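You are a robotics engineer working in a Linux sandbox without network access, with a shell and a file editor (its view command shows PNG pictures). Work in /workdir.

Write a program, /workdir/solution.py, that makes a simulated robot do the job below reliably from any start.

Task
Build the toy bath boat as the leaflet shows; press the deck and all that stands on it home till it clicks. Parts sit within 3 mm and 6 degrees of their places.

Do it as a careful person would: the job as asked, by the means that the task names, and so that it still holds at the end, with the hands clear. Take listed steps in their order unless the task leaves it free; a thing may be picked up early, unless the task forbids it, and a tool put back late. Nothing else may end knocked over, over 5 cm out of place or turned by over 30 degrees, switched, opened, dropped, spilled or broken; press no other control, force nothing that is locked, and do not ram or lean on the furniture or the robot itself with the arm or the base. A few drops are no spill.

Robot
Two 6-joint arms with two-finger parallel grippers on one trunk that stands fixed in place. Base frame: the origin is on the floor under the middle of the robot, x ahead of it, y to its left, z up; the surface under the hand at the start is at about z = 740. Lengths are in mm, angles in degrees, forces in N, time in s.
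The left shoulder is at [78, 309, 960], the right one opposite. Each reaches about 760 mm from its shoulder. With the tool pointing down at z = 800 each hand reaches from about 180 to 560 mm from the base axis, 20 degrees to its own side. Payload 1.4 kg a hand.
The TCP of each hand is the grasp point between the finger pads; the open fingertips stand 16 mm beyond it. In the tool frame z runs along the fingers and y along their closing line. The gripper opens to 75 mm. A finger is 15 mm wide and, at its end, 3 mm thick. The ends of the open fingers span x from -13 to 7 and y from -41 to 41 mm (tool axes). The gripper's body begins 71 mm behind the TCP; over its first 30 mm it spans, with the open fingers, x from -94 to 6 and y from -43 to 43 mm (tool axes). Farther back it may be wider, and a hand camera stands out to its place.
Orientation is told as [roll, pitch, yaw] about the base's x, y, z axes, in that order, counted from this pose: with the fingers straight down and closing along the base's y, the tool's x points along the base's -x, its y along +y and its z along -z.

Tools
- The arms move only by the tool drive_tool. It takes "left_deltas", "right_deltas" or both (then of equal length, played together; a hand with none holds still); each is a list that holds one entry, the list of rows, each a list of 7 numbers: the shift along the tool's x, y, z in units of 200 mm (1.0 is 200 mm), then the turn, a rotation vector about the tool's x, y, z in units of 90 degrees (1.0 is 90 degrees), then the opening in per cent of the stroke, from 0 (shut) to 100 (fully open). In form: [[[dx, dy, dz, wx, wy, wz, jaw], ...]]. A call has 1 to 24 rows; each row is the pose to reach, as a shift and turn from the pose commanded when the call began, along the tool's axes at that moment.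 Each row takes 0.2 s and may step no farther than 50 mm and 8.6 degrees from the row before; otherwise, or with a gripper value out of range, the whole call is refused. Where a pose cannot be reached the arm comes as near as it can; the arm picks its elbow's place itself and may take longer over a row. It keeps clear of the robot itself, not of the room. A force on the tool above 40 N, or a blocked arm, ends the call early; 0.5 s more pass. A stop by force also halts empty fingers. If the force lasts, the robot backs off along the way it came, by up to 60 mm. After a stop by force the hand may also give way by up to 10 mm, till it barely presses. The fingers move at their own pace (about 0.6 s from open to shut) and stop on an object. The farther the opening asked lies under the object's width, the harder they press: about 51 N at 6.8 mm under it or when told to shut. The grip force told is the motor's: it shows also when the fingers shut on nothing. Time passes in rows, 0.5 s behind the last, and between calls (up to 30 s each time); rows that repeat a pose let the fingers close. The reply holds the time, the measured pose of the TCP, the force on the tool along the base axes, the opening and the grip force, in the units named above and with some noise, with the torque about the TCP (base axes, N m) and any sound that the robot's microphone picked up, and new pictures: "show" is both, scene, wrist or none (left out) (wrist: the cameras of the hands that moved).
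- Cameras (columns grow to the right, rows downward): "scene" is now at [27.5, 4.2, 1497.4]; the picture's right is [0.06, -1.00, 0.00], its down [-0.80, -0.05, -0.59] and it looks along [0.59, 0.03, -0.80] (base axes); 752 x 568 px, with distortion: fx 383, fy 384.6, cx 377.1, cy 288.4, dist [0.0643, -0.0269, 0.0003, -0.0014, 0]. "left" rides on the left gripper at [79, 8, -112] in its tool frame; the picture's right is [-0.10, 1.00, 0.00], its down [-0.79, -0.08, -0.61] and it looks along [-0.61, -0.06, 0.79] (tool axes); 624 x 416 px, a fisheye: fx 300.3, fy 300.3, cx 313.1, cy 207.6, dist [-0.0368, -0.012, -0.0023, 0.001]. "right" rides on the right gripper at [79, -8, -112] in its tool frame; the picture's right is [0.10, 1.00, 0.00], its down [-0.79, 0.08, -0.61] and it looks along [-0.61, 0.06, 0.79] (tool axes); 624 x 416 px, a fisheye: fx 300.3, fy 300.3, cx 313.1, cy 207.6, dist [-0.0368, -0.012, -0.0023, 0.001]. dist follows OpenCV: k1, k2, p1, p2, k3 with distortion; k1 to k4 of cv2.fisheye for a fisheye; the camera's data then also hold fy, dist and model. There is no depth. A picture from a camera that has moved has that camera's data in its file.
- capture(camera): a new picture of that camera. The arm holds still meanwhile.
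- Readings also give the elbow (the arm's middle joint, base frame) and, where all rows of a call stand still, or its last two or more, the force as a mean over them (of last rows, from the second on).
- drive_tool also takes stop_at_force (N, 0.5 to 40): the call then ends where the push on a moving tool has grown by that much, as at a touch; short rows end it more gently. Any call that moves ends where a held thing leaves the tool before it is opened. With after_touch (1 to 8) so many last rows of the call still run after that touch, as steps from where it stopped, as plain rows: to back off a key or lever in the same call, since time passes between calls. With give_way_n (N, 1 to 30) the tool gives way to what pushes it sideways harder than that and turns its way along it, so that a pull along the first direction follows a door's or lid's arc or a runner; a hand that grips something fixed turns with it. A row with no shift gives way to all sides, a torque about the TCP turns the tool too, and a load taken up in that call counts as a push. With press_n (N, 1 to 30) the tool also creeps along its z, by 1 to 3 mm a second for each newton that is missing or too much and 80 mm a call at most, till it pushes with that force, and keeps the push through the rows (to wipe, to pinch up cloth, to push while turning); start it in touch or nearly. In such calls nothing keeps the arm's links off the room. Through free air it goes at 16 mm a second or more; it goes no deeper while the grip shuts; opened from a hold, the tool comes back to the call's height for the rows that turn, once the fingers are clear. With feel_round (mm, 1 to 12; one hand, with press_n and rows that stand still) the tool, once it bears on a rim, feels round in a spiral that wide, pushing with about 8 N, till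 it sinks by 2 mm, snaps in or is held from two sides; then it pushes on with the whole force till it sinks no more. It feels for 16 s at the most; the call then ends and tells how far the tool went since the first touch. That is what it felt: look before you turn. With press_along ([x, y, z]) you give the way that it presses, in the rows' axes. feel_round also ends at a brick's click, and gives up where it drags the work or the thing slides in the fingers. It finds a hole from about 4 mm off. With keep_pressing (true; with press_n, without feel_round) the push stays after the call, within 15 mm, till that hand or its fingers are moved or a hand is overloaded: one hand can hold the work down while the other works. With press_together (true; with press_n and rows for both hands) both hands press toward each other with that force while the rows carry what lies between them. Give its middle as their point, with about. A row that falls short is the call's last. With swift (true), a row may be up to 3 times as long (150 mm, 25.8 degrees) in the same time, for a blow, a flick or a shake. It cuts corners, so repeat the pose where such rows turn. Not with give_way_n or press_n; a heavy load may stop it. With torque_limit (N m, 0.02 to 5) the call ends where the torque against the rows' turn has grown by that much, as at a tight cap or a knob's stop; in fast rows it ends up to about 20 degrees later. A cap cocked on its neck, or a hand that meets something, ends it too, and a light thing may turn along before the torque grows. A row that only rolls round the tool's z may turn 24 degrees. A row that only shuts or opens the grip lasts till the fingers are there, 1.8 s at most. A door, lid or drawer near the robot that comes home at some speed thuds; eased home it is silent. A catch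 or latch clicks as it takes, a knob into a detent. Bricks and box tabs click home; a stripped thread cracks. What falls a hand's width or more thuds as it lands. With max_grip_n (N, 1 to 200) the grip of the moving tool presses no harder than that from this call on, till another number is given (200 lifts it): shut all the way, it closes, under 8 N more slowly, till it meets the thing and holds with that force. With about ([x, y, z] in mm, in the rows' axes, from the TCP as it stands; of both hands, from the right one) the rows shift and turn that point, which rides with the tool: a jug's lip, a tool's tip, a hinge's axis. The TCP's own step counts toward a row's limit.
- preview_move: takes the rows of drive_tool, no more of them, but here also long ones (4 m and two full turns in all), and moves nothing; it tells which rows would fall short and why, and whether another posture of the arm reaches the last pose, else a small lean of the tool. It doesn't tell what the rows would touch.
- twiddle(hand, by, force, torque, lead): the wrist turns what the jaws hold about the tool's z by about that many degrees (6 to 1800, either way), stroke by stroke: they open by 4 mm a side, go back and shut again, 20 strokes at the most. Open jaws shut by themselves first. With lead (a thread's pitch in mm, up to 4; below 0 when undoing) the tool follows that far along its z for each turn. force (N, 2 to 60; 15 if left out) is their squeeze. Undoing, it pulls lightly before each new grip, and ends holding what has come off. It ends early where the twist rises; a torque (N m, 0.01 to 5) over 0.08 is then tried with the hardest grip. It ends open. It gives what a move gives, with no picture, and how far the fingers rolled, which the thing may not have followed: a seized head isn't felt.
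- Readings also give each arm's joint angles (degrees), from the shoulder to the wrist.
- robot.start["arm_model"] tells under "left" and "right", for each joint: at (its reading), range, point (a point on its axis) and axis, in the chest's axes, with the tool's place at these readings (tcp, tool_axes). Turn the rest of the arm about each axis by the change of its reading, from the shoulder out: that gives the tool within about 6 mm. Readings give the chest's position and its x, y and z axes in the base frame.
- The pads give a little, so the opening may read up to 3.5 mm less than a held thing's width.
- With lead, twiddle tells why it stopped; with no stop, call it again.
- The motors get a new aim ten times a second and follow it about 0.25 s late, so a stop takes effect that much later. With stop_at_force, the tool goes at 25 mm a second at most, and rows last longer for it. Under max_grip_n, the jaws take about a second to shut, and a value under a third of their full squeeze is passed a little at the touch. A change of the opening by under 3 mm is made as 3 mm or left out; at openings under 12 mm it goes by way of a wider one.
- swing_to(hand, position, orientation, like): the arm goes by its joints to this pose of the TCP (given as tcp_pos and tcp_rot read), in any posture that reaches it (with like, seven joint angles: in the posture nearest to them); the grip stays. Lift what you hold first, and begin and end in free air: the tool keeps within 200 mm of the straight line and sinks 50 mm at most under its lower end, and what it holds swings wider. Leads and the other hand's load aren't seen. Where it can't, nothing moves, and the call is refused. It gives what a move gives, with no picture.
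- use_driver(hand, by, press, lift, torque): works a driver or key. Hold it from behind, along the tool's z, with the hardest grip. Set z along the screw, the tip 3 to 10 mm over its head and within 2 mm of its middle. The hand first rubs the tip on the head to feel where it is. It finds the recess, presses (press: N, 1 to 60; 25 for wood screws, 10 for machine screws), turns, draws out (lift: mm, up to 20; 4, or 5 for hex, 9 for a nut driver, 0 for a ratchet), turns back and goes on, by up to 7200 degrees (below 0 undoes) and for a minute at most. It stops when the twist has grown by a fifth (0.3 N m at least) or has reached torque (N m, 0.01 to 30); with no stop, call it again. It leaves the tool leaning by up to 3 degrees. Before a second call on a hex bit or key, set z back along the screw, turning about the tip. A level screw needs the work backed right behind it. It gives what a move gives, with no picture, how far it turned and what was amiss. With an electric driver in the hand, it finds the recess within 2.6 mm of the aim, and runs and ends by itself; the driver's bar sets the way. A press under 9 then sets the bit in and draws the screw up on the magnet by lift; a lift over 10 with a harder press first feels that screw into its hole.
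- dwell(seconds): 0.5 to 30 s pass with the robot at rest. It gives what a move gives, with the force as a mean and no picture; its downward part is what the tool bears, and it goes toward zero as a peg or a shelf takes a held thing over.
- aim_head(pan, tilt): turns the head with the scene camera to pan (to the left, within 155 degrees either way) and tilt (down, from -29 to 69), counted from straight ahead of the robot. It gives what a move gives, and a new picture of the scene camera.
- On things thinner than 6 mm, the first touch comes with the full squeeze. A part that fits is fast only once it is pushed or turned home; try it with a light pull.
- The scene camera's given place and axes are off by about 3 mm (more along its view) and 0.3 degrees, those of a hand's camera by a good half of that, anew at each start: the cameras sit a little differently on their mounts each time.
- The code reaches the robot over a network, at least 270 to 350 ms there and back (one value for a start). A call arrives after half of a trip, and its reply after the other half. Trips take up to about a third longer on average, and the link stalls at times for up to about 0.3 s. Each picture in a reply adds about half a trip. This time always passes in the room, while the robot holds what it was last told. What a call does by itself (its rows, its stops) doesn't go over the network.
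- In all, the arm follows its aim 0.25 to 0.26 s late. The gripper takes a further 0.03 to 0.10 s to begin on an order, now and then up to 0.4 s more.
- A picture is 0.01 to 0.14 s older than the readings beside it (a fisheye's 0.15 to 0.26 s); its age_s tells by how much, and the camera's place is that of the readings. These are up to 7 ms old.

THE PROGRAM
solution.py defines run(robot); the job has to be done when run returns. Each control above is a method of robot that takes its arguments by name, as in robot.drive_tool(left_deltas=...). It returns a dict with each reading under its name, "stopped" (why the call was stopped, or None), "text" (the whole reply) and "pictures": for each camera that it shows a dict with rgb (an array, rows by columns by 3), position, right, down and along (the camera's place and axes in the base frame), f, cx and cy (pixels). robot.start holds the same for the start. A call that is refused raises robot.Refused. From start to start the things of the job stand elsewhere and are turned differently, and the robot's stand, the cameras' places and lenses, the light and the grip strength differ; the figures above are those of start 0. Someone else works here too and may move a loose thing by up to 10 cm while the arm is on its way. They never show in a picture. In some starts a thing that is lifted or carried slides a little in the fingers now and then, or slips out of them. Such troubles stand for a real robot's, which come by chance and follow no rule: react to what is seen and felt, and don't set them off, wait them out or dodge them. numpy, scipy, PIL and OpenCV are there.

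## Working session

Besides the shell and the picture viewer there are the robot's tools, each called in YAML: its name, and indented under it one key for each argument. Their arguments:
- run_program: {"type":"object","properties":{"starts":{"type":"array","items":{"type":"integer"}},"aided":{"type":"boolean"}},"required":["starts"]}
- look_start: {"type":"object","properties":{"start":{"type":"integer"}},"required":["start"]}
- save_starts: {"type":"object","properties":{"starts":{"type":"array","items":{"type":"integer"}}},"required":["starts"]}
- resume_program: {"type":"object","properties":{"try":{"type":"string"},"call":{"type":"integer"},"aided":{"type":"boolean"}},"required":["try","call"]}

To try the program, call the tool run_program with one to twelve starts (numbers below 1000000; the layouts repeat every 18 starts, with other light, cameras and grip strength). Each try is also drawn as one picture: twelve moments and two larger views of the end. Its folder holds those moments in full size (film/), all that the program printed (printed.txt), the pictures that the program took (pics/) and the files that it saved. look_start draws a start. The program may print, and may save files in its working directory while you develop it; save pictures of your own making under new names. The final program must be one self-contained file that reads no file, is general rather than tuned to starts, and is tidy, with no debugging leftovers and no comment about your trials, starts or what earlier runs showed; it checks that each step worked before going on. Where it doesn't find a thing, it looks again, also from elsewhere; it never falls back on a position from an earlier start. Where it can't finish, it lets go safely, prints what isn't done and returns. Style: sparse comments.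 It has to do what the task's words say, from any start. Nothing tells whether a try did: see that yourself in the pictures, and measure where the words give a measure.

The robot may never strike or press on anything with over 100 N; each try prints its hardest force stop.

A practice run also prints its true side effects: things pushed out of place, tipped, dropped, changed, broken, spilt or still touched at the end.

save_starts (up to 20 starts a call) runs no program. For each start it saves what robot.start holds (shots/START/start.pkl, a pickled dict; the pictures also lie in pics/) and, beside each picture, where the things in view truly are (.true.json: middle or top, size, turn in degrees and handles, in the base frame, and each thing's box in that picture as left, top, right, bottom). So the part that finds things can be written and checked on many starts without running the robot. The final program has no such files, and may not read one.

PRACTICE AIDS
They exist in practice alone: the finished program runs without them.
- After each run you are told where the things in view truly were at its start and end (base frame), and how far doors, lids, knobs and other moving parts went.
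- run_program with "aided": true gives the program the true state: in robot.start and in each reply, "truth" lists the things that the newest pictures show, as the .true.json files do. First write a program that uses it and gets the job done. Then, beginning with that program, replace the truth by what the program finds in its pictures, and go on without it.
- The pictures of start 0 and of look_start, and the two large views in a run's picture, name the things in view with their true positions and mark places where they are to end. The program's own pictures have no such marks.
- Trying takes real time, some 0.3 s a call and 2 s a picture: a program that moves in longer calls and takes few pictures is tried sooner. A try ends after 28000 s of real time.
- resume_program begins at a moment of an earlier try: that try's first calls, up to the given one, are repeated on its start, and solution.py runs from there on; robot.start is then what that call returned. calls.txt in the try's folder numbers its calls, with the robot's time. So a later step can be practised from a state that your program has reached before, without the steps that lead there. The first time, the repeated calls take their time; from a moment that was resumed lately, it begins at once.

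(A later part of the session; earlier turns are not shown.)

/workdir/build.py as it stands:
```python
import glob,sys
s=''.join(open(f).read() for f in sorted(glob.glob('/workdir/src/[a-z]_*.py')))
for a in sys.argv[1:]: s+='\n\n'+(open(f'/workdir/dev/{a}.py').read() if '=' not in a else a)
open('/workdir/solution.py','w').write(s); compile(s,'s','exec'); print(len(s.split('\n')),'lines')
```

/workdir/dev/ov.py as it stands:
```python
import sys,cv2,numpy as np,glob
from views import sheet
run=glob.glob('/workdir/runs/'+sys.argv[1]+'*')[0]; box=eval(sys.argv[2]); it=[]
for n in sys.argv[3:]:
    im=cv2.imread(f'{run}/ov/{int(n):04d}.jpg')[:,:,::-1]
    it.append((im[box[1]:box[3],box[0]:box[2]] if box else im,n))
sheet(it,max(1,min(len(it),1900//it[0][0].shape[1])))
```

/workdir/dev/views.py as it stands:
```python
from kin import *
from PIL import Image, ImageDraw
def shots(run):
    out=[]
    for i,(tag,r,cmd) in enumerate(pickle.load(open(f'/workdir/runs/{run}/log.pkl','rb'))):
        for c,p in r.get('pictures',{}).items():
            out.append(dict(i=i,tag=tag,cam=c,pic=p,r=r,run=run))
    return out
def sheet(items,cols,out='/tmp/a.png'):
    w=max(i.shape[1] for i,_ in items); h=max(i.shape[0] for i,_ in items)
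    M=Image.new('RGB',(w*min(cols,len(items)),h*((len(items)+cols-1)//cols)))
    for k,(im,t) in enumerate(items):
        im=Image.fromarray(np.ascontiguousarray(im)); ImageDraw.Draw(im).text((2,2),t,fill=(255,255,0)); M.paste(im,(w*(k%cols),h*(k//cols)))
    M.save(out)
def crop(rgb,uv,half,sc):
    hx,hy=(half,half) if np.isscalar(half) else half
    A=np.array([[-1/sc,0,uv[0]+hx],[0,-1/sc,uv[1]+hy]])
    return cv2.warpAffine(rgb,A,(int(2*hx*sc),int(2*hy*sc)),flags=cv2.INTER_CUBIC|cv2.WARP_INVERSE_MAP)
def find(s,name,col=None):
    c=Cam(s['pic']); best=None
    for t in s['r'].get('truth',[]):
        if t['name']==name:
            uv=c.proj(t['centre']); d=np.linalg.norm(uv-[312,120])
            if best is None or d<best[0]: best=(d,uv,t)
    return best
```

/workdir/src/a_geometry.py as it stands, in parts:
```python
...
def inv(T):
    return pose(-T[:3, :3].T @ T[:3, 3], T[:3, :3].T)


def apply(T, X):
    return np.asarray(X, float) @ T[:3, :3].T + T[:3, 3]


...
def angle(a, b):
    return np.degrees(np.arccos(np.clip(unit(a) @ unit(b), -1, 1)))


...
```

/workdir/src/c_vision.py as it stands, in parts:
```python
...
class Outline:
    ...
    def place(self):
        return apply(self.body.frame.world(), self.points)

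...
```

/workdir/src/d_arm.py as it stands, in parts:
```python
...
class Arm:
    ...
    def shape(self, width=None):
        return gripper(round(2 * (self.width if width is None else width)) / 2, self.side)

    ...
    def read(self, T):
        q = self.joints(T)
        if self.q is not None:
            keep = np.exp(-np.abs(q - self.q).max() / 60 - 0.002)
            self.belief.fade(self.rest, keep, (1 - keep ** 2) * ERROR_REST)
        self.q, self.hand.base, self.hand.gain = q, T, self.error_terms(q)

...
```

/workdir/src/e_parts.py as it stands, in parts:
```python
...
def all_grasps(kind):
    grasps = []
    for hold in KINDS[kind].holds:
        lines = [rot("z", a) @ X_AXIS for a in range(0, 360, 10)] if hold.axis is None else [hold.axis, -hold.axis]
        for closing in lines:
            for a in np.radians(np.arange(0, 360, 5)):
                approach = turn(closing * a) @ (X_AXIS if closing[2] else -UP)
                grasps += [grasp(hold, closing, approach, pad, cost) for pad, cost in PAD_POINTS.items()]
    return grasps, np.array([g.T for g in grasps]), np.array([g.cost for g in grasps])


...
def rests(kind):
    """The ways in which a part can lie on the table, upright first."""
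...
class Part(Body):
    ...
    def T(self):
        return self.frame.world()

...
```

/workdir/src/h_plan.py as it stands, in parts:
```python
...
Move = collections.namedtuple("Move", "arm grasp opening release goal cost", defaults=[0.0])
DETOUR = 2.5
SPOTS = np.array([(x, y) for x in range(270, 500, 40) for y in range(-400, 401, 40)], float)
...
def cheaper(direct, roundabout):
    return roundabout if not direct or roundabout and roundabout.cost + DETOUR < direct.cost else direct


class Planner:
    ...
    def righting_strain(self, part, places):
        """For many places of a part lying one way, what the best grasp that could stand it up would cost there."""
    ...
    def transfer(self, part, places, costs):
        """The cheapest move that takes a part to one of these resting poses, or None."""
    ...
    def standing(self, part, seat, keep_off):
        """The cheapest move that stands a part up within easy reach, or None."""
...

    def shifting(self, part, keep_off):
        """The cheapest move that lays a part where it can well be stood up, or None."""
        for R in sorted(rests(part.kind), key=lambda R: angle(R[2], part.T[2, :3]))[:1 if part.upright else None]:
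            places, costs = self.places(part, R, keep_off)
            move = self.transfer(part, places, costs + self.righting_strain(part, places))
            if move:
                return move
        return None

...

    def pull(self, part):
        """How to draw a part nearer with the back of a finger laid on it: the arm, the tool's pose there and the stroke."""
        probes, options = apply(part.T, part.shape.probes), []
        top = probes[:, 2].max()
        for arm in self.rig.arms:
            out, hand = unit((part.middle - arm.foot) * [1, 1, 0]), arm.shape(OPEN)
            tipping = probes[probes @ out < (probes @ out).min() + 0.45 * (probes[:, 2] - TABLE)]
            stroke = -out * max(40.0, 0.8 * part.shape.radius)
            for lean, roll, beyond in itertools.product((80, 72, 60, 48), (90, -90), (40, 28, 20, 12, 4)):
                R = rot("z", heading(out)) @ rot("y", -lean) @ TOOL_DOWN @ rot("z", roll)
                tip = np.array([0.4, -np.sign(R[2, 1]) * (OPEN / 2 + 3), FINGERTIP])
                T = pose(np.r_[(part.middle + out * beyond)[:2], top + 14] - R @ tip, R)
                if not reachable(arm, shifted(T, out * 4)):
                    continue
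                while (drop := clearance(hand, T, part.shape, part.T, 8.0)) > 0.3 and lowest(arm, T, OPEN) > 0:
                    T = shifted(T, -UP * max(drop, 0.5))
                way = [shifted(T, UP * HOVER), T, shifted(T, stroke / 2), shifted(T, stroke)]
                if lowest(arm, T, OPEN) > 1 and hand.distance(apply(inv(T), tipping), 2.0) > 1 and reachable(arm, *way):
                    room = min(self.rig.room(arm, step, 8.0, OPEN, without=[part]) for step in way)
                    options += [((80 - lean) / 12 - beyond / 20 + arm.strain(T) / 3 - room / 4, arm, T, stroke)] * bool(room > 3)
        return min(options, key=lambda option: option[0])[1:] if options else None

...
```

```bash
cd /workdir; python - <<'E'
p='src/e_parts.py'; s=open(p).read()
s=s.replace('''for a in range(0, 360, 10)] if hold.axis''','''for a in np.arange(0, 360, 7.5)] if hold.axis''')
open(p,'w').write(s)
p='src/h_plan.py'; s=open(p).read()
old=s[s.index('    def shifting(self'):s.index('    def pull(self')]
new='''    def sequel(self, part, place, seat, keep_off):
        """What it would cost to stand a part up from another place."""
        base, part.frame.base = part.frame.base, place @ inv(part.T) @ part.frame.base
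        move = self.standing(part, seat, keep_off)
        part.frame.base = base
        return move.cost if move else 25.0

    def shifting(self, part, seat, keep_off):
        """The cheapest move that lays a part where it can well be stood up, with the cost of both; or None."""
        moves = []
        for R in sorted(rests(part.kind), key=lambda R: angle(R[2], part.T[2, :3]))[:1 if part.upright else None]:
            places, costs = self.places(part, R, keep_off)
            hoped = self.righting_strain(part, places)
            while len(moves) < 8 and (move := self.transfer(part, places, costs + hoped)):
                distance = np.linalg.norm(apply(move.goal, part.shape.middle) - places[:, :3] @ np.r_[part.shape.middle, 1], axis=1)
                distance += 150 * np.linalg.norm(places[:, :3, :3] - move.goal[:3, :3], axis=(1, 2))
                excess = self.sequel(part, move.goal, seat, keep_off) - hoped[distance.argmin()]
                moves.append(move._replace(cost=move.cost + excess))
                if excess < 2.5:
                    return min(moves, key=lambda move: move.cost)
                costs = costs + 4.0 * (distance < 90)
        return min(moves, key=lambda move: move.cost, default=None)

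    def staging(self, part, seat, keep_off):
        move = self.standing(part, seat, keep_off)
        if move and (part.upright or move.cost < 4 + DETOUR):
            return move
        return cheaper(move, self.shifting(part, seat, keep_off))

'''
s=s.replace(old,new)
s=s.replace('DETOUR = 2.5','DETOUR = 1.5')
open(p,'w').write(s)
E
python build.py spy; cd dev; cat > all.sh <<'E'
(OMP_NUM_THREADS=1 python fake.py 0 1 2 3 4 5 6 7 8 > /tmp/f1 2>&1 &  OMP_NUM_THREADS=1 python fake.py 9 10 11 12 13 14 15 16 17 > /tmp/f2 2>&1; wait); cat /tmp/f1 /tmp/f2 | sed 's/ +[lr]//g'
E
bash all.sh
```

```text
1990 lines
0 [] deck:l0>0(2.2) hull:r55>55p2h4(10.4) hull:r0>0(0.1) ball:l35>35(1.9) cabi:r40>40(1.6) stac:r45>45(2.2) stac:r15>17(3.2) stac:r45>45(2.1) whee:r0>0(2.9) whee:r35>55p3(2.6) mast:r25>25(1.0) penn:r53>33p5(13.1) 11s
1 [] hull:r5>5(0.0) ball:l55>55(2.8) axle:l40>40(1.9) deck:r60>60h3(8.8) boll:l25>25(1.0) ring:r45>45p2(3.4) cabi:r55>55(2.9) stac:l21>20(5.9) stac:r52>40p2(4.2) stac:r33>60p3(4.8) whee:r55>35p2(2.7) mast:r30>30(1.0) penn:r1>1(11.2) penn:r53>33p5(10.8) 28s
2 [] cabi:l0>0(0.8) stac:r45>45(2.9) hull:l0>0(0.0) ring:l30>30p2(2.3) stac:r0>8(4.5) stac:r30>60(3.5) whee:l55>55p2(8.5) whee:r55>35p2(3.5) roof:l30>30p2(2.2) mast:r30>30(1.1) penn:l53>33p5(11.6) 6s
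3 [] cabi:r0>0(0.6) hull:l0>0(0.0) ball:l15>15(0.8) ring:l50>50p2(3.6) stac:r8>0(3.1) stac:r30>60(2.2) DRAG-stack:l80 DRAG-stack:l80 DRAG-stack:l80 stac:l54>56p5(15.1) stac:r45>45(2.7) whee:l55>35p2(3.1) roof:l30>30p2(2.1) mast:r35>35(1.5) penn:r53>33p5(10.8) 27s
4 [] ball:r5>5(0.6) cabi:r0>0(1.3) hull:l15>15(0.8) deck:l50>50(4.8) boll:l40>40(1.5) stac:r45>45(3.2) stac:r9>5(3.1) stac:r45>45(2.1) whee:l55>55p2(8.6) whee:r55>35p2(3.3) mast:r25>25(0.9) penn:r44>44p2(13.7) penn:r53>33p5(10.8) 6s
5 [] deck:r0>0(2.2) hull:l55>55(5.4) hull:r0>0(0.0) ball:r15>15(0.9) boll:l25>25(0.9) stac:r21>20(3.9) stac:r30>60(2.2) stac:r30>60(2.5) whee:r10>10(2.6) whee:r35>55p3(2.4) mast:r40>40(1.6) penn:r9>9p3(12.3) penn:r53>33p5(10.8) 6s
6 [] boll:l0>0(0.5) ring:l0>0(0.8) roof:r0>0(1.4) hull:l15>15(0.1) ball:l15>15(0.9) axle:l20>20(0.7) deck:r35>35(3.9) ring:r50>50p2(3.7) stac:r30>60(2.9) stac:r30>31p2(5.0) stac:r30>60(2.3) DRAG-wheelhouse:r72 DRAG-wheelhouse:r72 whee:r40>40(4.6) whee:l35>55p3(2.4) mast:r25>25(1.1) penn:r36>53p6(10.9) 12s
7 [] ball:l0>0(0.3) ring:l0>0(1.0) whee:l55>35p2(3.5) hull:r5>5(1.3) hull:l0>0(0.0) deck:r30>30(3.2) ring:l30>30p2(2.7) cabi:r0>0(0.2) stac:r30>60(2.2) stac:r30>60p2(4.8) penn:r36>53p6(11.1) 3s
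8 [] cabi:l0>0(0.8) hull:r35>35(0.8) axle:l40>40(2.8) deck:l55>55p2(6.7) stac:r45>45(2.5) stac:r45>45(2.1) whee:r30>52(4.2) beac:l45>45p2(3.0) mast:r45>45(1.8) penn:r36>53p6(11.0) 4s
9 [] deck:l15>15(3.5) cabi:r10>10(0.8) stac:r30>60(2.9) stac:l0>8(5.3) whee:l0>0(5.2) hull:r40>40h4(3.9) stac:r45>45(3.2) whee:l35>55p3(2.5) beac:r50>50p2(3.5) penn:r1>1(11.3) penn:r53>33p5(10.8) 10s
10 [] deck:l35>35(2.7) hull:r0>0(0.0) axle:l30>30(1.6) boll:l25>25(1.0) cabi:r10>10(1.0) stac:r33>60p3(4.5) stac:r45>45(2.7) whee:r55>35p2(2.5) penn:r14>14p2(12.4) penn:r53>33p5(10.8) 4s
11 [] ball:l0>0(0.5) cabi:r0>0(1.0) hull:r20>20(0.2) axle:l50>50p2(5.3) stac:r8>0(3.4) stac:r45>45(2.1) stac:l45>45(2.4) whee:l55>35p2(2.5) mast:r30>30(1.2) penn:r4>4(11.3) penn:r53>33p5(10.8) 9s
12 [] hull:l5>5(0.6) hull:l5>5(0.2) axle:l55>55p5(9.5) deck:l20>20p2(3.2) ring:l25>25p2(2.3) ring:l30>30p2(2.8) cabi:l45>45p2h1(5.2) stac:l8>0(2.9) stac:l45>45(2.1) stac:l21>20(3.5) stac:l30>60(2.2) whee:r10>10(3.0) whee:r35>55p3(2.4) roof:l10>10(1.3) mast:l50>50(2.1) penn:r1>1(11.4) penn:l36>53p6(10.9) 10s
13 [] deck:r10>10(3.2) boll:l0>0(0.3) ring:l0>0(1.3) hull:r0>0(0.0) stac:l26>25p2(5.1) stac:r45>45(2.8) stac:r45>45(2.4) whee:r25>57(4.9) roof:r25>25p2(2.2) beac:r20>20p2(1.6) penn:l54>54p5(19.6) penn:r36>53p6(11.8) 10s
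14 [] beac:r0>0(1.2) hull:l0>0(0.0) ball:l40>40(1.7) axle:l30>30(1.6) boll:l30>30(1.0) stac:r8>0(2.9) stac:l50>40(2.2) stac:r52>40p2(6.2) whee:r55>35p2(2.6) penn:l36>36p2(13.6) penn:l53>33p5(10.8) 6s
15 [] stac:l30>60(3.2) beac:r0>0(0.7) hull:l0>0(0.0) ball:l50>50(3.0) axle:l45>45(3.3) deck:r45>45p2(5.5) stac:r23>15p4(8.2) stac:r45>45(2.1) DRAG-wheelhouse:l72 whee:r50>50(6.1) whee:l55>35p2(2.4) mast:r25>25(1.0) DRAG-roof:r80 roof:r55>55p2h2(8.6) penn:r1>1(11.2) penn:r53>33p5(10.8) 8s
16 [] deck:l10>10(3.0) cabi:r0>0(1.1) stac:r8>0(4.5) hull:r0>0(0.0) ball:l15>15(1.4) stac:r45>45(2.3) stac:r30>60(2.5) DRAG-wheelhouse:r72 DRAG-wheelhouse:r72 whee:r20>20p5(9.6) whee:r35>55p3(2.4) roof:r30>30p2(2.5) penn:r1>1(11.3) penn:r53>33p5(10.8) 12s
17 [] stac:r17>15(3.6) whee:l35>55p3(3.4) hull:l0>0(1.1) hull:l0>0(0.0) ball:l10>10(0.8) boll:l30>30(1.0) ring:l30>30p2(2.5) cabi:r5>5(0.6) stac:r45>45(2.5) stac:r45>45(2.2) beac:r50>50p2(3.2) mast:l35>35(1.2) penn:l24>24p5(18.1) penn:l36>53p6(10.8) 6s
```

run_program:
  starts: [10,8,11,2]
  aided: true

```text
start 10: the program ran to its end; ended at 1201 s after 847 calls; force stops 2, the hardest at 40 N; side effects: none; picture: runs/012_start10/film.png
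truly, at the start (base frame, mm): red boat hull middle [299.0, -169.0, 760.0], turned 133.0 degrees; steel ballast block middle [289.0, 103.0, 749.0], turned 87.0 degrees; green paddle axle middle [627.0, 194.0, 765.0], turned 102.0 degrees; orange life ring middle [448.0, 169.0, 744.0], turned 176.0 degrees; orange life ring middle [481.0, 75.0, 744.0], turned 150.0 degrees; beige boat deck middle [560.0, -74.0, 757.0], turned -31.0 degrees; black bollard middle [564.0, 65.0, 748.0], turned 135.0 degrees; black bollard middle [328.0, 174.0, 748.0], turned -80.0 degrees; white cabin middle [264.0, -480.0, 758.0], turned 162.0 degrees; blue wheelhouse middle [515.0, -219.0, 753.0], turned -176.0 degrees; red roof middle [335.0, -405.0, 749.0], turned 124.0 degrees; green beacon middle [368.0, -292.0, 749.0], turned -82.0 degrees; white mast middle [417.0, -367.0, 795.0], turned -58.0 degrees; blue pennant middle [555.0, -298.0, 744.0], turned -7.0 degrees; yellow smokestack middle [494.0, -279.0, 749.0], turned -94.0 degrees; yellow smokestack middle [443.0, -239.0, 749.0], turned 54.0 degrees
truly, at the end (base frame, mm): red boat hull middle [326.0, 2.0, 760.0], turned 175.0 degrees; steel ballast block middle [267.0, 278.0, 749.0], turned 146.0 degrees; green paddle axle middle [627.0, 194.0, 765.0], turned 102.0 degrees; orange life ring middle [448.0, 169.0, 744.0], turned 176.0 degrees; orange life ring middle [481.0, 75.0, 744.0], turned 150.0 degrees; beige boat deck middle [469.0, 397.0, 757.0], turned 90.0 degrees; black bollard middle [564.0, 65.0, 748.0], turned 135.0 degrees; black bollard middle [328.0, 174.0, 748.0], turned -80.0 degrees; white cabin middle [264.0, -480.0, 758.0], turned 162.0 degrees; blue wheelhouse middle [515.0, -219.0, 753.0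], turned -176.0 degrees; red roof middle [335.0, -405.0, 749.0], turned 124.0 degrees; green beacon middle [368.0, -292.0, 749.0], turned -82.0 degrees; white mast middle [417.0, -367.0, 795.0], turned -58.0 degrees; blue pennant middle [555.0, -298.0, 744.0], turned -7.0 degrees; yellow smokestack middle [494.0, -279.0, 749.0], turned -94.0 degrees; yellow smokestack middle [443.0, -239.0, 749.0], turned 54.0 degrees
Setback: the ballast does not go home
Setback: the left arm stopped: stopped in row 1 (left hand): the force on the tool passed its limit at 40 N (the readings are from after the stop); the commanded pose is now the measured one
Setback: the ballast does not go home
Setback: the ballast does not go home
Setback: the left arm stopped: stopped in row 1 (left hand): the force on the tool passed its limit at 40 N (the readings are from after the stop); the commanded pose is now the measured one
Setback: the ballast does not go home
Not fitted: ballast, axle, deck, port bollard, starboard bollard, lower ring, upper ring, cabin, aft stack, fore stack, wheelhouse, roof, beacon, mast, pennant

start 8: the program ran to its end; ended at 1489 s after 1078 calls; force stops 0; side effects: none; picture: runs/012_start8/film.png
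truly, at the start (base frame, mm): red boat hull middle [500.0, 33.0, 760.0], turned -84.0 degrees; steel ballast block middle [410.0, 165.0, 749.0], turned 172.0 degrees; green paddle axle middle [658.0, 335.0, 765.0], turned 50.0 degrees; orange life ring middle [435.0, 266.0, 744.0], turned -90.0 degrees; orange life ring middle [360.0, 347.0, 744.0], turned -139.0 degrees; beige boat deck middle [597.0, 132.0, 757.0], turned -91.0 degrees; black bollard middle [560.0, 398.0, 748.0], turned -120.0 degrees; black bollard middle [477.0, 324.0, 748.0], turned -108.0 degrees; white cabin middle [376.0, 13.0, 758.0], turned 159.0 degrees; blue wheelhouse middle [444.0, -163.0, 753.0], turned 89.0 degrees; red roof middle [419.0, -93.0, 749.0], turned -16.0 degrees; green beacon middle [660.0, 55.0, 749.0], turned -35.0 degrees; white mast middle [657.0, -84.0, 795.0], turned -123.0 degrees; blue pennant middle [288.0, -213.0, 744.0], turned 6.0 degrees; yellow smokestack middle [471.0, -263.0, 749.0], turned 126.0 degrees; yellow smokestack middle [493.0, -349.0, 749.0], turned 148.0 degrees
truly, at the end (base frame, mm): red boat hull middle [334.0, -8.0, 760.0], turned -173.0 degrees; steel ballast block middle [382.0, 160.0, 749.0], turned -172.0 degrees; green paddle axle middle [658.0, 335.0, 765.0], turned 50.0 degrees; orange life ring middle [435.0, 266.0, 744.0], turned -90.0 degrees; orange life ring middle [360.0, 347.0, 744.0], turned -139.0 degrees; beige boat deck middle [597.0, 132.0, 757.0], turned -91.0 degrees; black bollard middle [560.0, 398.0, 748.0], turned -120.0 degrees; black bollard middle [477.0, 324.0, 748.0], turned -108.0 degrees; white cabin middle [267.0, 237.0, 758.0], turned 136.0 degrees; blue wheelhouse middle [444.0, -163.0, 753.0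], turned 89.0 degrees; red roof middle [419.0, -93.0, 749.0], turned -16.0 degrees; green beacon middle [660.0, 55.0, 749.0], turned -35.0 degrees; white mast middle [657.0, -84.0, 795.0], turned -123.0 degrees; blue pennant middle [288.0, -213.0, 744.0], turned 6.0 degrees; yellow smokestack middle [471.0, -263.0, 749.0], turned 126.0 degrees; yellow smokestack middle [493.0, -349.0, 749.0], turned 148.0 degrees
Setback: the ballast does not go home
Setback: the ballast does not go home
Setback: the ballast is not where it was
Setback: the ballast does not go home
Setback: the ballast does not go home
Setback: the ballast does not go home
Not fitted: ballast, axle, deck, port bollard, starboard bollard, lower ring, upper ring, cabin, aft stack, fore stack, wheelhouse, roof, beacon, mast, pennant

start 11: the program ran to its end; ended at 1386 s after 965 calls; force stops 0; side effects: none; picture: runs/012_start11/film.png
truly, at the start (base frame, mm): red boat hull middle [463.0, 33.0, 760.0], turned -93.0 degrees; steel ballast block middle [360.0, 85.0, 749.0], turned 120.0 degrees; green paddle axle middle [673.0, 21.0, 765.0], turned -130.0 degrees; orange life ring middle [334.0, 306.0, 744.0], turned 9.0 degrees; orange life ring middle [556.0, 299.0, 744.0], turned 119.0 degrees; beige boat deck middle [554.0, 82.0, 757.0], turned -86.0 degrees; black bollard middle [411.0, 237.0, 748.0], turned -168.0 degrees; black bollard middle [310.0, 93.0, 748.0], turned 116.0 degrees; white cabin middle [309.0, -63.0, 758.0], turned -46.0 degrees; blue wheelhouse middle [465.0, 217.0, 753.0], turned 149.0 degrees; red roof middle [410.0, -138.0, 749.0], turned 161.0 degrees; green beacon middle [367.0, -316.0, 749.0], turned -77.0 degrees; white mast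 middle [604.0, -132.0, 795.0], turned -70.0 degrees; blue pennant middle [509.0, -227.0, 744.0], turned 30.0 degrees; yellow smokestack middle [335.0, -266.0, 749.0], turned 109.0 degrees; yellow smokestack middle [466.0, -148.0, 749.0], turned 112.0 degrees
truly, at the end (base frame, mm): red boat hull middle [309.0, -18.0, 760.0], turned -176.0 degrees; steel ballast block middle [269.0, 201.0, 749.0], turned 139.0 degrees; green paddle axle middle [673.0, 21.0, 765.0], turned -130.0 degrees; orange life ring middle [334.0, 306.0, 744.0], turned 9.0 degrees; orange life ring middle [556.0, 299.0, 744.0], turned 119.0 degrees; beige boat deck middle [554.0, 82.0, 757.0], turned -86.0 degrees; black bollard middle [411.0, 237.0, 748.0], turned -168.0 degrees; black bollard middle [310.0, 93.0, 748.0], turned 116.0 degrees; white cabin middle [270.0, -157.0, 758.0], turned 120.0 degrees; blue wheelhouse middle [465.0, 217.0, 753.0], turned 149.0 degrees; red roof middle [410.0, -138.0, 749.0], turned 161.0 degrees; green beacon middle [367.0, -316.0, 749.0], turned -77.0 degrees; white mast middle [604.0, -132.0, 795.0], turned -70.0 degrees; blue pennant middle [509.0, -227.0, 744.0], turned 30.0 degrees; yellow smokestack middle [335.0, -266.0, 749.0], turned 109.0 degrees; yellow smokestack middle [466.0, -148.0, 749.0], turned 112.0 degrees
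Setback: the ballast is not where it was
Setback: the hull is not where it was
Setback: the hull is not where it was
Setback: the hull is not where it was
Setback: the left arm stopped: stopped in row 4 (left hand): the held thing left the tool; the commanded pose is now the measured one
Setback: the ballast does not go home
Setback: the ballast does not go home
Setback: the ballast is not where it was
Setback: the ballast does not go home
Setback: the ballast does not go home
Not fitted: ballast, axle, deck, port bollard, starboard bollard, lower ring, upper ring, cabin, aft stack, fore stack, wheelhouse, roof, beacon, mast, pennant

start 2: the program ran to its end; ended at 1762 s after 1284 calls; force stops 0; side effects: none; picture: runs/012_start2/film.png
truly, at the start (base frame, mm): red boat hull middle [363.0, 205.0, 760.0], turned -178.0 degrees; steel ballast block middle [477.0, 332.0, 749.0], turned 56.0 degrees; green paddle axle middle [455.0, 533.0, 765.0], turned -8.0 degrees; orange life ring middle [651.0, 315.0, 744.0], turned -92.0 degrees; orange life ring middle [449.0, 625.0, 744.0], turned 142.0 degrees; beige boat deck middle [569.0, 248.0, 757.0], turned -91.0 degrees; black bollard middle [502.0, 393.0, 748.0], turned -59.0 degrees; black bollard middle [421.0, 310.0, 748.0], turned 154.0 degrees; white cabin middle [440.0, 107.0, 758.0], turned 12.0 degrees; blue wheelhouse middle [720.0, 255.0, 753.0], turned 35.0 degrees; red roof middle [643.0, 223.0, 749.0], turned -20.0 degrees; green beacon middle [358.0, -56.0, 749.0], turned -49.0 degrees; white mast middle [546.0, 5.0, 795.0], turned -103.0 degrees; blue pennant middle [631.0, -41.0, 744.0], turned -145.0 degrees; yellow smokestack middle [335.0, 124.0, 749.0], turned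 -103.0 degrees; yellow smokestack middle [447.0, -35.0, 749.0], turned 158.0 degrees
truly, at the end (base frame, mm): red boat hull middle [317.0, 8.0, 760.0], turned 177.0 degrees; steel ballast block middle [260.0, 239.0, 749.0], turned -63.0 degrees; green paddle axle middle [455.0, 533.0, 765.0], turned -8.0 degrees; orange life ring middle [651.0, 315.0, 744.0], turned -92.0 degrees; orange life ring middle [449.0, 625.0, 744.0], turned 142.0 degrees; beige boat deck middle [569.0, 248.0, 757.0], turned -91.0 degrees; black bollard middle [502.0, 393.0, 748.0], turned -59.0 degrees; black bollard middle [421.0, 310.0, 748.0], turned 154.0 degrees; white cabin middle [440.0, 107.0, 758.0], turned 12.0 degrees; blue wheelhouse middle [720.0, 255.0, 753.0], turned 35.0 degrees; red roof middle [643.0, 223.0, 749.0], turned -20.0 degrees; green beacon middle [300.0, -160.0, 749.0], turned -39.0 degrees; white mast middle [546.0, 5.0, 795.0], turned -103.0 degrees; blue pennant middle [631.0, -41.0, 744.0], turned -145.0 degrees; yellow smokestack middle [335.0, 124.0, 749.0], turned -103.0 degrees; yellow smokestack middle [423.0, -198.0, 760.0], turned -83.0 degrees
Setback: the ballast does not go home
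Setback: the ballast does not go home
Setback: the ballast does not go home
Setback: the ballast does not go home
Setback: the ballast does not go home
Setback: the ballast does not go home
Not fitted: ballast, axle, deck, port bollard, starboard bollard, lower ring, upper ring, cabin, aft stack, fore stack, wheelhouse, roof, beacon, mast, pennant
```

```bash
cd /workdir; head -110 runs/012_start10/log.txt | cut -c1-230
```

```text
  look 7 scene  
  found 7 hull [ 299.8 -168.9  760. ] up [ 0. -0.  1.] support 0.94  true-est [-0.8 -0.1  0. ] tilt 0 yaw 133.0/134
  found 7 deck [560.4 -72.2 756.8] up [-0. -0.  1.] support 0.99  true-est [-0.4 -1.8  0.2] tilt 0 yaw -31.0/-31
  found 7 board [ 441.7 -401.5  750. ] up [ 0. -0.  1.] support 0.99 
  found 7 cabin [ 267.3 -482.5  758. ] up [ 0. -0.  1.] support 0.67  true-est [-3.3  2.5 -0. ] tilt 0 yaw 162.0/162
  found 7 axle [625.1 194.1 765.2] up [-0.  0.  1.] support 0.7  true-est [ 1.9 -0.1 -0.2] tilt 0 yaw 102.0/102
  found 7 wheelhouse [ 516.8 -218.6  753. ] up [-1.  0. -0.] support 0.91  true-est [-1.8 -0.4 -0. ] tilt 90 yaw -176.0/-21
  found 7 roof [ 338.6 -407.1  749.5] up [0. 0. 1.] support 1.0  true-est [-3.6  2.1 -0.5] tilt 0 yaw 124.0/123
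  found 7 stack [ 445.  -240.5  748.9] up [1.  0.1 0. ] support 0.97  true-est [-2.   1.5  0.1] tilt 90 yaw 54.0/145
  found 7 stack [ 496.5 -283.3  748.9] up [ 1.   0.1 -0. ] support 0.78  true-est [-2.5  4.3  0.1] tilt 90 yaw -94.0/-3
  found 7 ring [448.3 168.5 744.5] up [0. 0. 1.] support 0.9  true-est [-0.3  0.5 -0.5] tilt 0 yaw 176.0/-9
  found 7 ring [481.6  75.2 744.5] up [0. 0. 1.] support 0.89  true-est [-0.6 -0.2 -0.5] tilt 0 yaw 150.0/1
  found 7 pennant [ 557.  -297.8  743.8] up [ 0.2 -1.  -0. ] support 0.96  true-est [-2.  -0.2  0.2] tilt 90 yaw -7.0/-4
  found 7 beacon [ 371.1 -293.8  748.9] up [ 0. -0.  1.] support 1.0  true-est [-3.1  1.8  0.1] tilt 0 yaw -82.0/-10
  found 7 bollard [564.6  66.1 748. ] up [ 0. -0.  1.] support 1.0  true-est [-0.6 -1.1  0. ] tilt 0 yaw 135.0/-10
  found 7 bollard [327.4 172.9 748. ] up [ 0. -0.  1.] support 1.0  true-est [0.6 1.1 0. ] tilt 0 yaw -80.0/-10
  found 7 ballast [295.6 102.6 749. ] up [0. 0. 1.] support 0.61  true-est [-6.6  0.4 -0. ] tilt 0 yaw 87.0/87
  look 8 hand  
  look 10 hand hull=0.7 ball=0.3 
  look 11 hand hull=0.9 
  look 14 hand hull=1.0 
  look 16 scene hull=0.9 
INSPECT deck call 16 [561.3 -73.4 756.8]
  look 19 hand hull=0.8 
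  found 19 deck [561.7 -73.3 756.8] up [-0. -0.  1.] support 0.94  true-est [-1.7 -0.7  0.2] tilt 0 yaw -31.0/-31
PICK deck call 19 t=62.1 left at[561.7 -73.3 756.8] z-axis[ 0.5 -0.3 -0.8] q[37. 69. 51. 25. 94.  5.] hold(-10, 0, 10) pad(0.4, 0.0, 10.5) open 70.0 -> [470.  399.4 740. ] up[0. 0. 1.] q[ -3.  45.  96.  37. 125.  86.]
  look 21 hand  
  settle 24 miss 1.3
  look 25 hand  
  settle 29 miss 0.5
  look 32 hand deck*=0.8  held [-0.  -0.2 -0.7  0.2  0.2  0.2] sd[0.2 0.1 0.2 0.2 0.1 0.2] true-est [-0.8 -0.6 -0.1] tilt 0 yaw -31.0/-31
  width 57.0
  look 36 hand deck*=0.9  held [ 0.  -0.2 -0.7  0.3  0.2  0.1] sd[0.2 0.1 0.1 0.2 0.1 0.1] true-est [ 0.5 -5.8 -0.3] tilt 1 yaw 89.0/90
  settle 39 miss 0.5
  lower 44 left 1.9 F[-3.1 -0.5  4.9] lead[ 0.7  0.  -9.1] 
  look 47 hand  
INSPECT hull call 47 [ 300.2 -170.9  760. ]
  look 50 hand cabi=0.2 beac=0.4 
  found 50 hull [ 300.1 -170.2  760. ] up [ 0. -0.  1.] support 0.71  true-est [-1.1  1.2  0. ] tilt 0 yaw 133.0/134
PICK hull call 50 t=114.7 right at[ 300.1 -170.2  760. ] z-axis[ 0.  0. -1.] q[ 20.  22. 130.  28.  90.  66.] hold(0, 0, 30) pad(0.0, 0.0, 5.5) open 70.0 -> [345.   0. 740.] up[0. 0. 1.] q[42. 50. 81. 49. 90. 42.]
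  look 54 hand hull=0.9 
  settle 57 miss 1.1
  look 58 hand hull=0.9 
  settle 62 miss 0.7
  look 65 hand hull*=0.8 stac=0.0  held [-0.6  0.   0.4  0.1  0.2  0.1] sd[0.2 0.2 0.2 0.3 0.3 0.1] true-est [-1.8  2.7  0.3] tilt 0 yaw 134.0/134
  width 57.3
  look 68 hand hull*=0.8 ball=0.3  held [-0.6 -0.1  0.4  0.2  0.2  0.1] sd[0.2 0.2 0.2 0.3 0.3 0.1] true-est [-0.9  0.6  0.1] tilt 0 yaw 180.0/180
  settle 71 miss 1.0
  lower 77 left 1.5 F[-0.3 -1.1  3.7] lead[ -0.4  -0.4 -10. ] 
  look 80 hand hull=0.9 ball=0.3 
INSPECT hull call 80 [344.3   0.5 760. ]
  look 82 hand ball=0.4 
  found 82 hull [344.3   0.9 760. ] up [-0. -0.  1.] support 0.91  true-est [-0.3  0.1  0. ] tilt 0 yaw 180.0/180
  look 85 scene hull=0.8 
INSPECT ballast call 85 [296.1 103.4 749. ]
  look 88 hand hull=0.8 
  found 88 ballast [289.5 104.2 749. ] up [ 0. -0.  1.] support 0.7  true-est [-0.5 -1.2  0. ] tilt 0 yaw 87.0/87
PICK ballast call 88 t=185.9 left at[289.5 104.2 749. ] z-axis[ 0.  0. -1.] q[ 47.  31. 119.  30.  90. -47.] hold(0, 0, 13.5) pad(0.4, 0.0, 10.5) open 34.0 -> [316.7   0.9 743.6] up[ 0. -0.  1.] q[45. 46. 90. 44. 90. 45.]
  look 90 hand hull=0.8 
  settle 92 miss 1.2
  look 93 hand hull=0.8 
  settle 96 miss 0.7
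  look 99 hand hull=0.7 ball*=0.7 boll=0.4  held [1.4 0.1 0.8 0.1 0.1 0.1] sd[0.3 0.2 0.4 0.4 0.5 0.6] true-est [-0.2 -1.5  0.3] tilt 0 yaw 87.0/87
  width 21.3
FIT ballast
  look 103 hand hull=0.8 ball*=0.5  held [-5.2  0.1 -5.9  0.1 -6.6  0.2] sd[0.7 0.2 1.4 0.5 2.4 0.5] true-est [-5.9 -0.9 -6.4] tilt 0 yaw 179.0/179
  settle 106 miss 0.7
  look 107 hand hull=0.9 ball*=0.4  held [-6.3  0.1 -3.9  0.1 -7.4  0.2] sd[0.8 0.2 1.6 0.6 3.3 0.5] true-est [-7.2 -0.8 -3.9] tilt 6 yaw 180.0/180
  settle 109 miss 0.3
  lower 114 left 9.2 F[-1.4  1.4  3.4] lead[-2.2  1.2 -9.4] at[-0.4  0.8  7.7  0.1  0.4 -0.1]
  press 115 4 F[ 3.8 -2.4  3.5] lead[  1.3   3.4 -10.1] at[-0.2  1.3  7.7 -0.   0.6 -0.1]
  press 116 8 F[ 1.3 -1.1  7.1] lead[  1.3   5.6 -19.6] at[-0.7  0.9  7.  -0.1  0.8 -0. ]
  press 117 1.0 F[ 0.6 -0.5  0.6] lead[ 0.6  0.4 -3.4] at[-0.3  0.6  7.9 -0.   0.7  0.1]
  look 120 hand hull=0.9 ball*=0.5  held [-6.   0.1 -4.8  0.  -8.9  0.2] sd[0.7 0.3 1.5 0.6 3.5 0.5] true-est [-7.1 -0.6 -4.5] tilt 7 yaw 180.0/180
  settle 124 miss 0.8
  look 125 hand hull=0.9 ball*=0.4  held [ -6.8   0.1  -3.7   0.1 -11.6   0.2] sd[0.7 0.3 1.5 0.7 3.6 0.5] true-est [-7.8 -0.3 -2.9] tilt 9 yaw 179.0/179
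  settle 128 miss 0.6
  lower 135 left 7.9 F[ 2.8 -1.8  3.4] lead[ -1.4   1.  -10.4] at[-0.9  0.6  6.5  0.2  0.1  0.1]
  press 136 4 F[-0.7  0.5  3.7] lead[  2.1   2.  -10.9] at[-1.1  0.2  6.5  0.1  0.3  0.1]
  press 137 8 F[-2.4  2.9  6.7] lead[  3.6   4.5 -20.7] at[-1.9 -0.   5.5  0.   0.6  0.1]
  press 138 1.0 F[ 1.6 -1.2  1.3] lead[ 2.   1.  -3.9] at[-0.3  0.5  6.7  0.2  0.4  0.2]
  look 141 hand hull=0.9 ball*=0.6  held [ -6.1   0.1  -6.1   0.1 -20.6   0.2] sd[0.8 0.3 1.7 0.7 0.7 0.5] true-est [-5.5 -0.1 -5.6] tilt 12 yaw 180.0/180
  settle 146 miss 1.0
  look 147 hand hull=0.9 ball*=0.5  held [ -6.1   0.1  -6.    0.1 -20.8   0.2] sd[0.7 0.3 1.4 0.7 0.5 0.5] true-est [-6.3  0.1 -4.1] tilt 21 yaw 179.0/179
  settle 157 miss 1.1
  lower 159 left 11.8 F[-1.4  0.3  5.6] lead[ -2.1   3.3 -17.8] at[ 2.3  0.6 10.4  0.1 -0.5  0.2]
  press 160 4 F[0.9 0.  3.6] lead[  3.9   1.2 -13.2] at[ 1.6  0.6 10.3 -0.1 -0.3  0.2]
  press 161 8 F[-3.1  2.8  7. ] lead[  8.1   2.5 -25.1] at[ 0.6  0.6  9.2 -0.2  0.   0.2]
  press 162 1.0 F[ 3.4 -3.2  0.6] lead[ 2.9  0.1 -5. ] at[ 2.5  0.5 10.9 -0.1 -0.2  0.4]
  look 165 hand hull=1.0 ball*=0.6  held [ -5.3   0.1  -7.6   0.1 -20.8   0.1] sd[0.7 0.3 1.5 0.8 0.7 0.5] true-est [-6.9 -0.5 -6. ] tilt 21 yaw 180.0/180
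  settle 170 miss 1.6
  look 171 hand hull=0.8 ball*=0.5 axle=0.4  held [ -5.5   0.1  -7.3   0.1 -20.9   0.1] sd[0.7 0.3 1.4 0.8 0.5 0.5] true-est [-6.  -0.9 -5.3] tilt 21 yaw 180.0/179
  settle 181 miss 1.6
  lower 183 left 12.8 F[-1.8  1.   7.2] lead[ -2.9   2.5 -18.8] at[-0.6  0.1 11.3 -0.  -0.3  0. ]
  press 184 4 F[ 0.  -0.2  3.7] lead[  3.7   1.1 -13.6] at[-1.5  0.1 11.6 -0.2 -0.1  0.1]
  press 185 8 F[ 1.5 -1.7  7.7] lead[  7.6   2.1 -25.2] at[-3.  -0.1 10.5 -0.1  0.2  0.1]
  press 186 1.0 F[1.  0.  0.6] lead[ 2.5  0.4 -5. ] at[-1.4  0.  12.1 -0.1 -0.3 -0. ]
  look 189 hand hull=1.0 ball*=0.6  held [ -5.4   0.1  -7.5   0.1 -20.9   0.2] sd[0.5 0.3 1.1 0.7 0.4 0.5] true-est [-6.2 -1.  -5.1] tilt 21 yaw 180.0/180
  settle 194 miss 1.1
  look 195 hand hull=0.9 ball*=0.5 axle=0.4  held [ -5.4   0.   -7.4   0.1 -20.9   0.2] sd[0.5 0.3 1.  0.7 0.4 0.5] true-est [-6.3 -0.3 -5.3] tilt 20 yaw 180.0/180
  settle 205 miss 1.5
  lower 207 left 12.8 F[0.9 2.6 6.5] lead[ -4.8   0.2 -18.8] at[-0.   1.2 11.3 -0.1  0.   0. ]
  press 208 4 F[-0.7  1.2  4.3] lead[  3.5   0.6 -13.1] at[-1.1  0.6 11.2 -0.2  0.1 -0.1]
  press 209 8 F[-2.   2.5  8.2] lead[  7.5   1.9 -25.1] at[-2.6  0.2 10.1 -0.1  0.5 -0.3]
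  press 210 1.0 F[ 1.9 -3.5  2.3] lead[ 2.6  0.3 -4.9] at[-1.   0.3 11.8  0.1  0.3 -0.2]
  look 213 hand hull=1.0 ball*=0.6  held [ -5.4   0.   -7.4   0.1 -20.9   0.2] sd[0.4 0.3 0.9 0.7 0.3 0.4] true-est [-6.1 -0.4 -5.6] tilt 21 yaw 180.0/179
  settle 218 miss 4.7
  look 219 hand hull=1.0 ball*=0.5 axle=0.4  held [ -5.4   0.   -7.4   0.1 -20.9   0.2] sd[0.4 0.3 0.8 0.7 0.3 0.4] true-est [-6.  -1.1 -4.9] tilt 20 yaw 180.0/180
  settle 229 miss 4.3
  lower 231 left 18.5 F[0.  1.6 8.7] lead[ -9.8  10.6 -24.3] at[-0.6  0.9 17.   1.5 -0.  -0.1]
```

```bash
cd /workdir/dev; python ov.py 012_start10 300,100,930,620 93 99 103 107 141 195; ls ../runs/012_start10 ../runs/012_start10/pics | head -30
```

```text
../runs/012_start10:
calls.txt
film
film.png
log.txt
ov
pics
printed.txt
solution.py

../runs/012_start10/pics:
000_left.json
000_left.png
000_right.json
000_right.png
000_scene.json
000_scene.png
001_left.json
001_left.png
002_right.json
002_right.png
003_scene.json
003_scene.png
009_scene.json
009_scene.png
010_left.json
010_left.png
014_left.json
014_left.png
015_right.json
```

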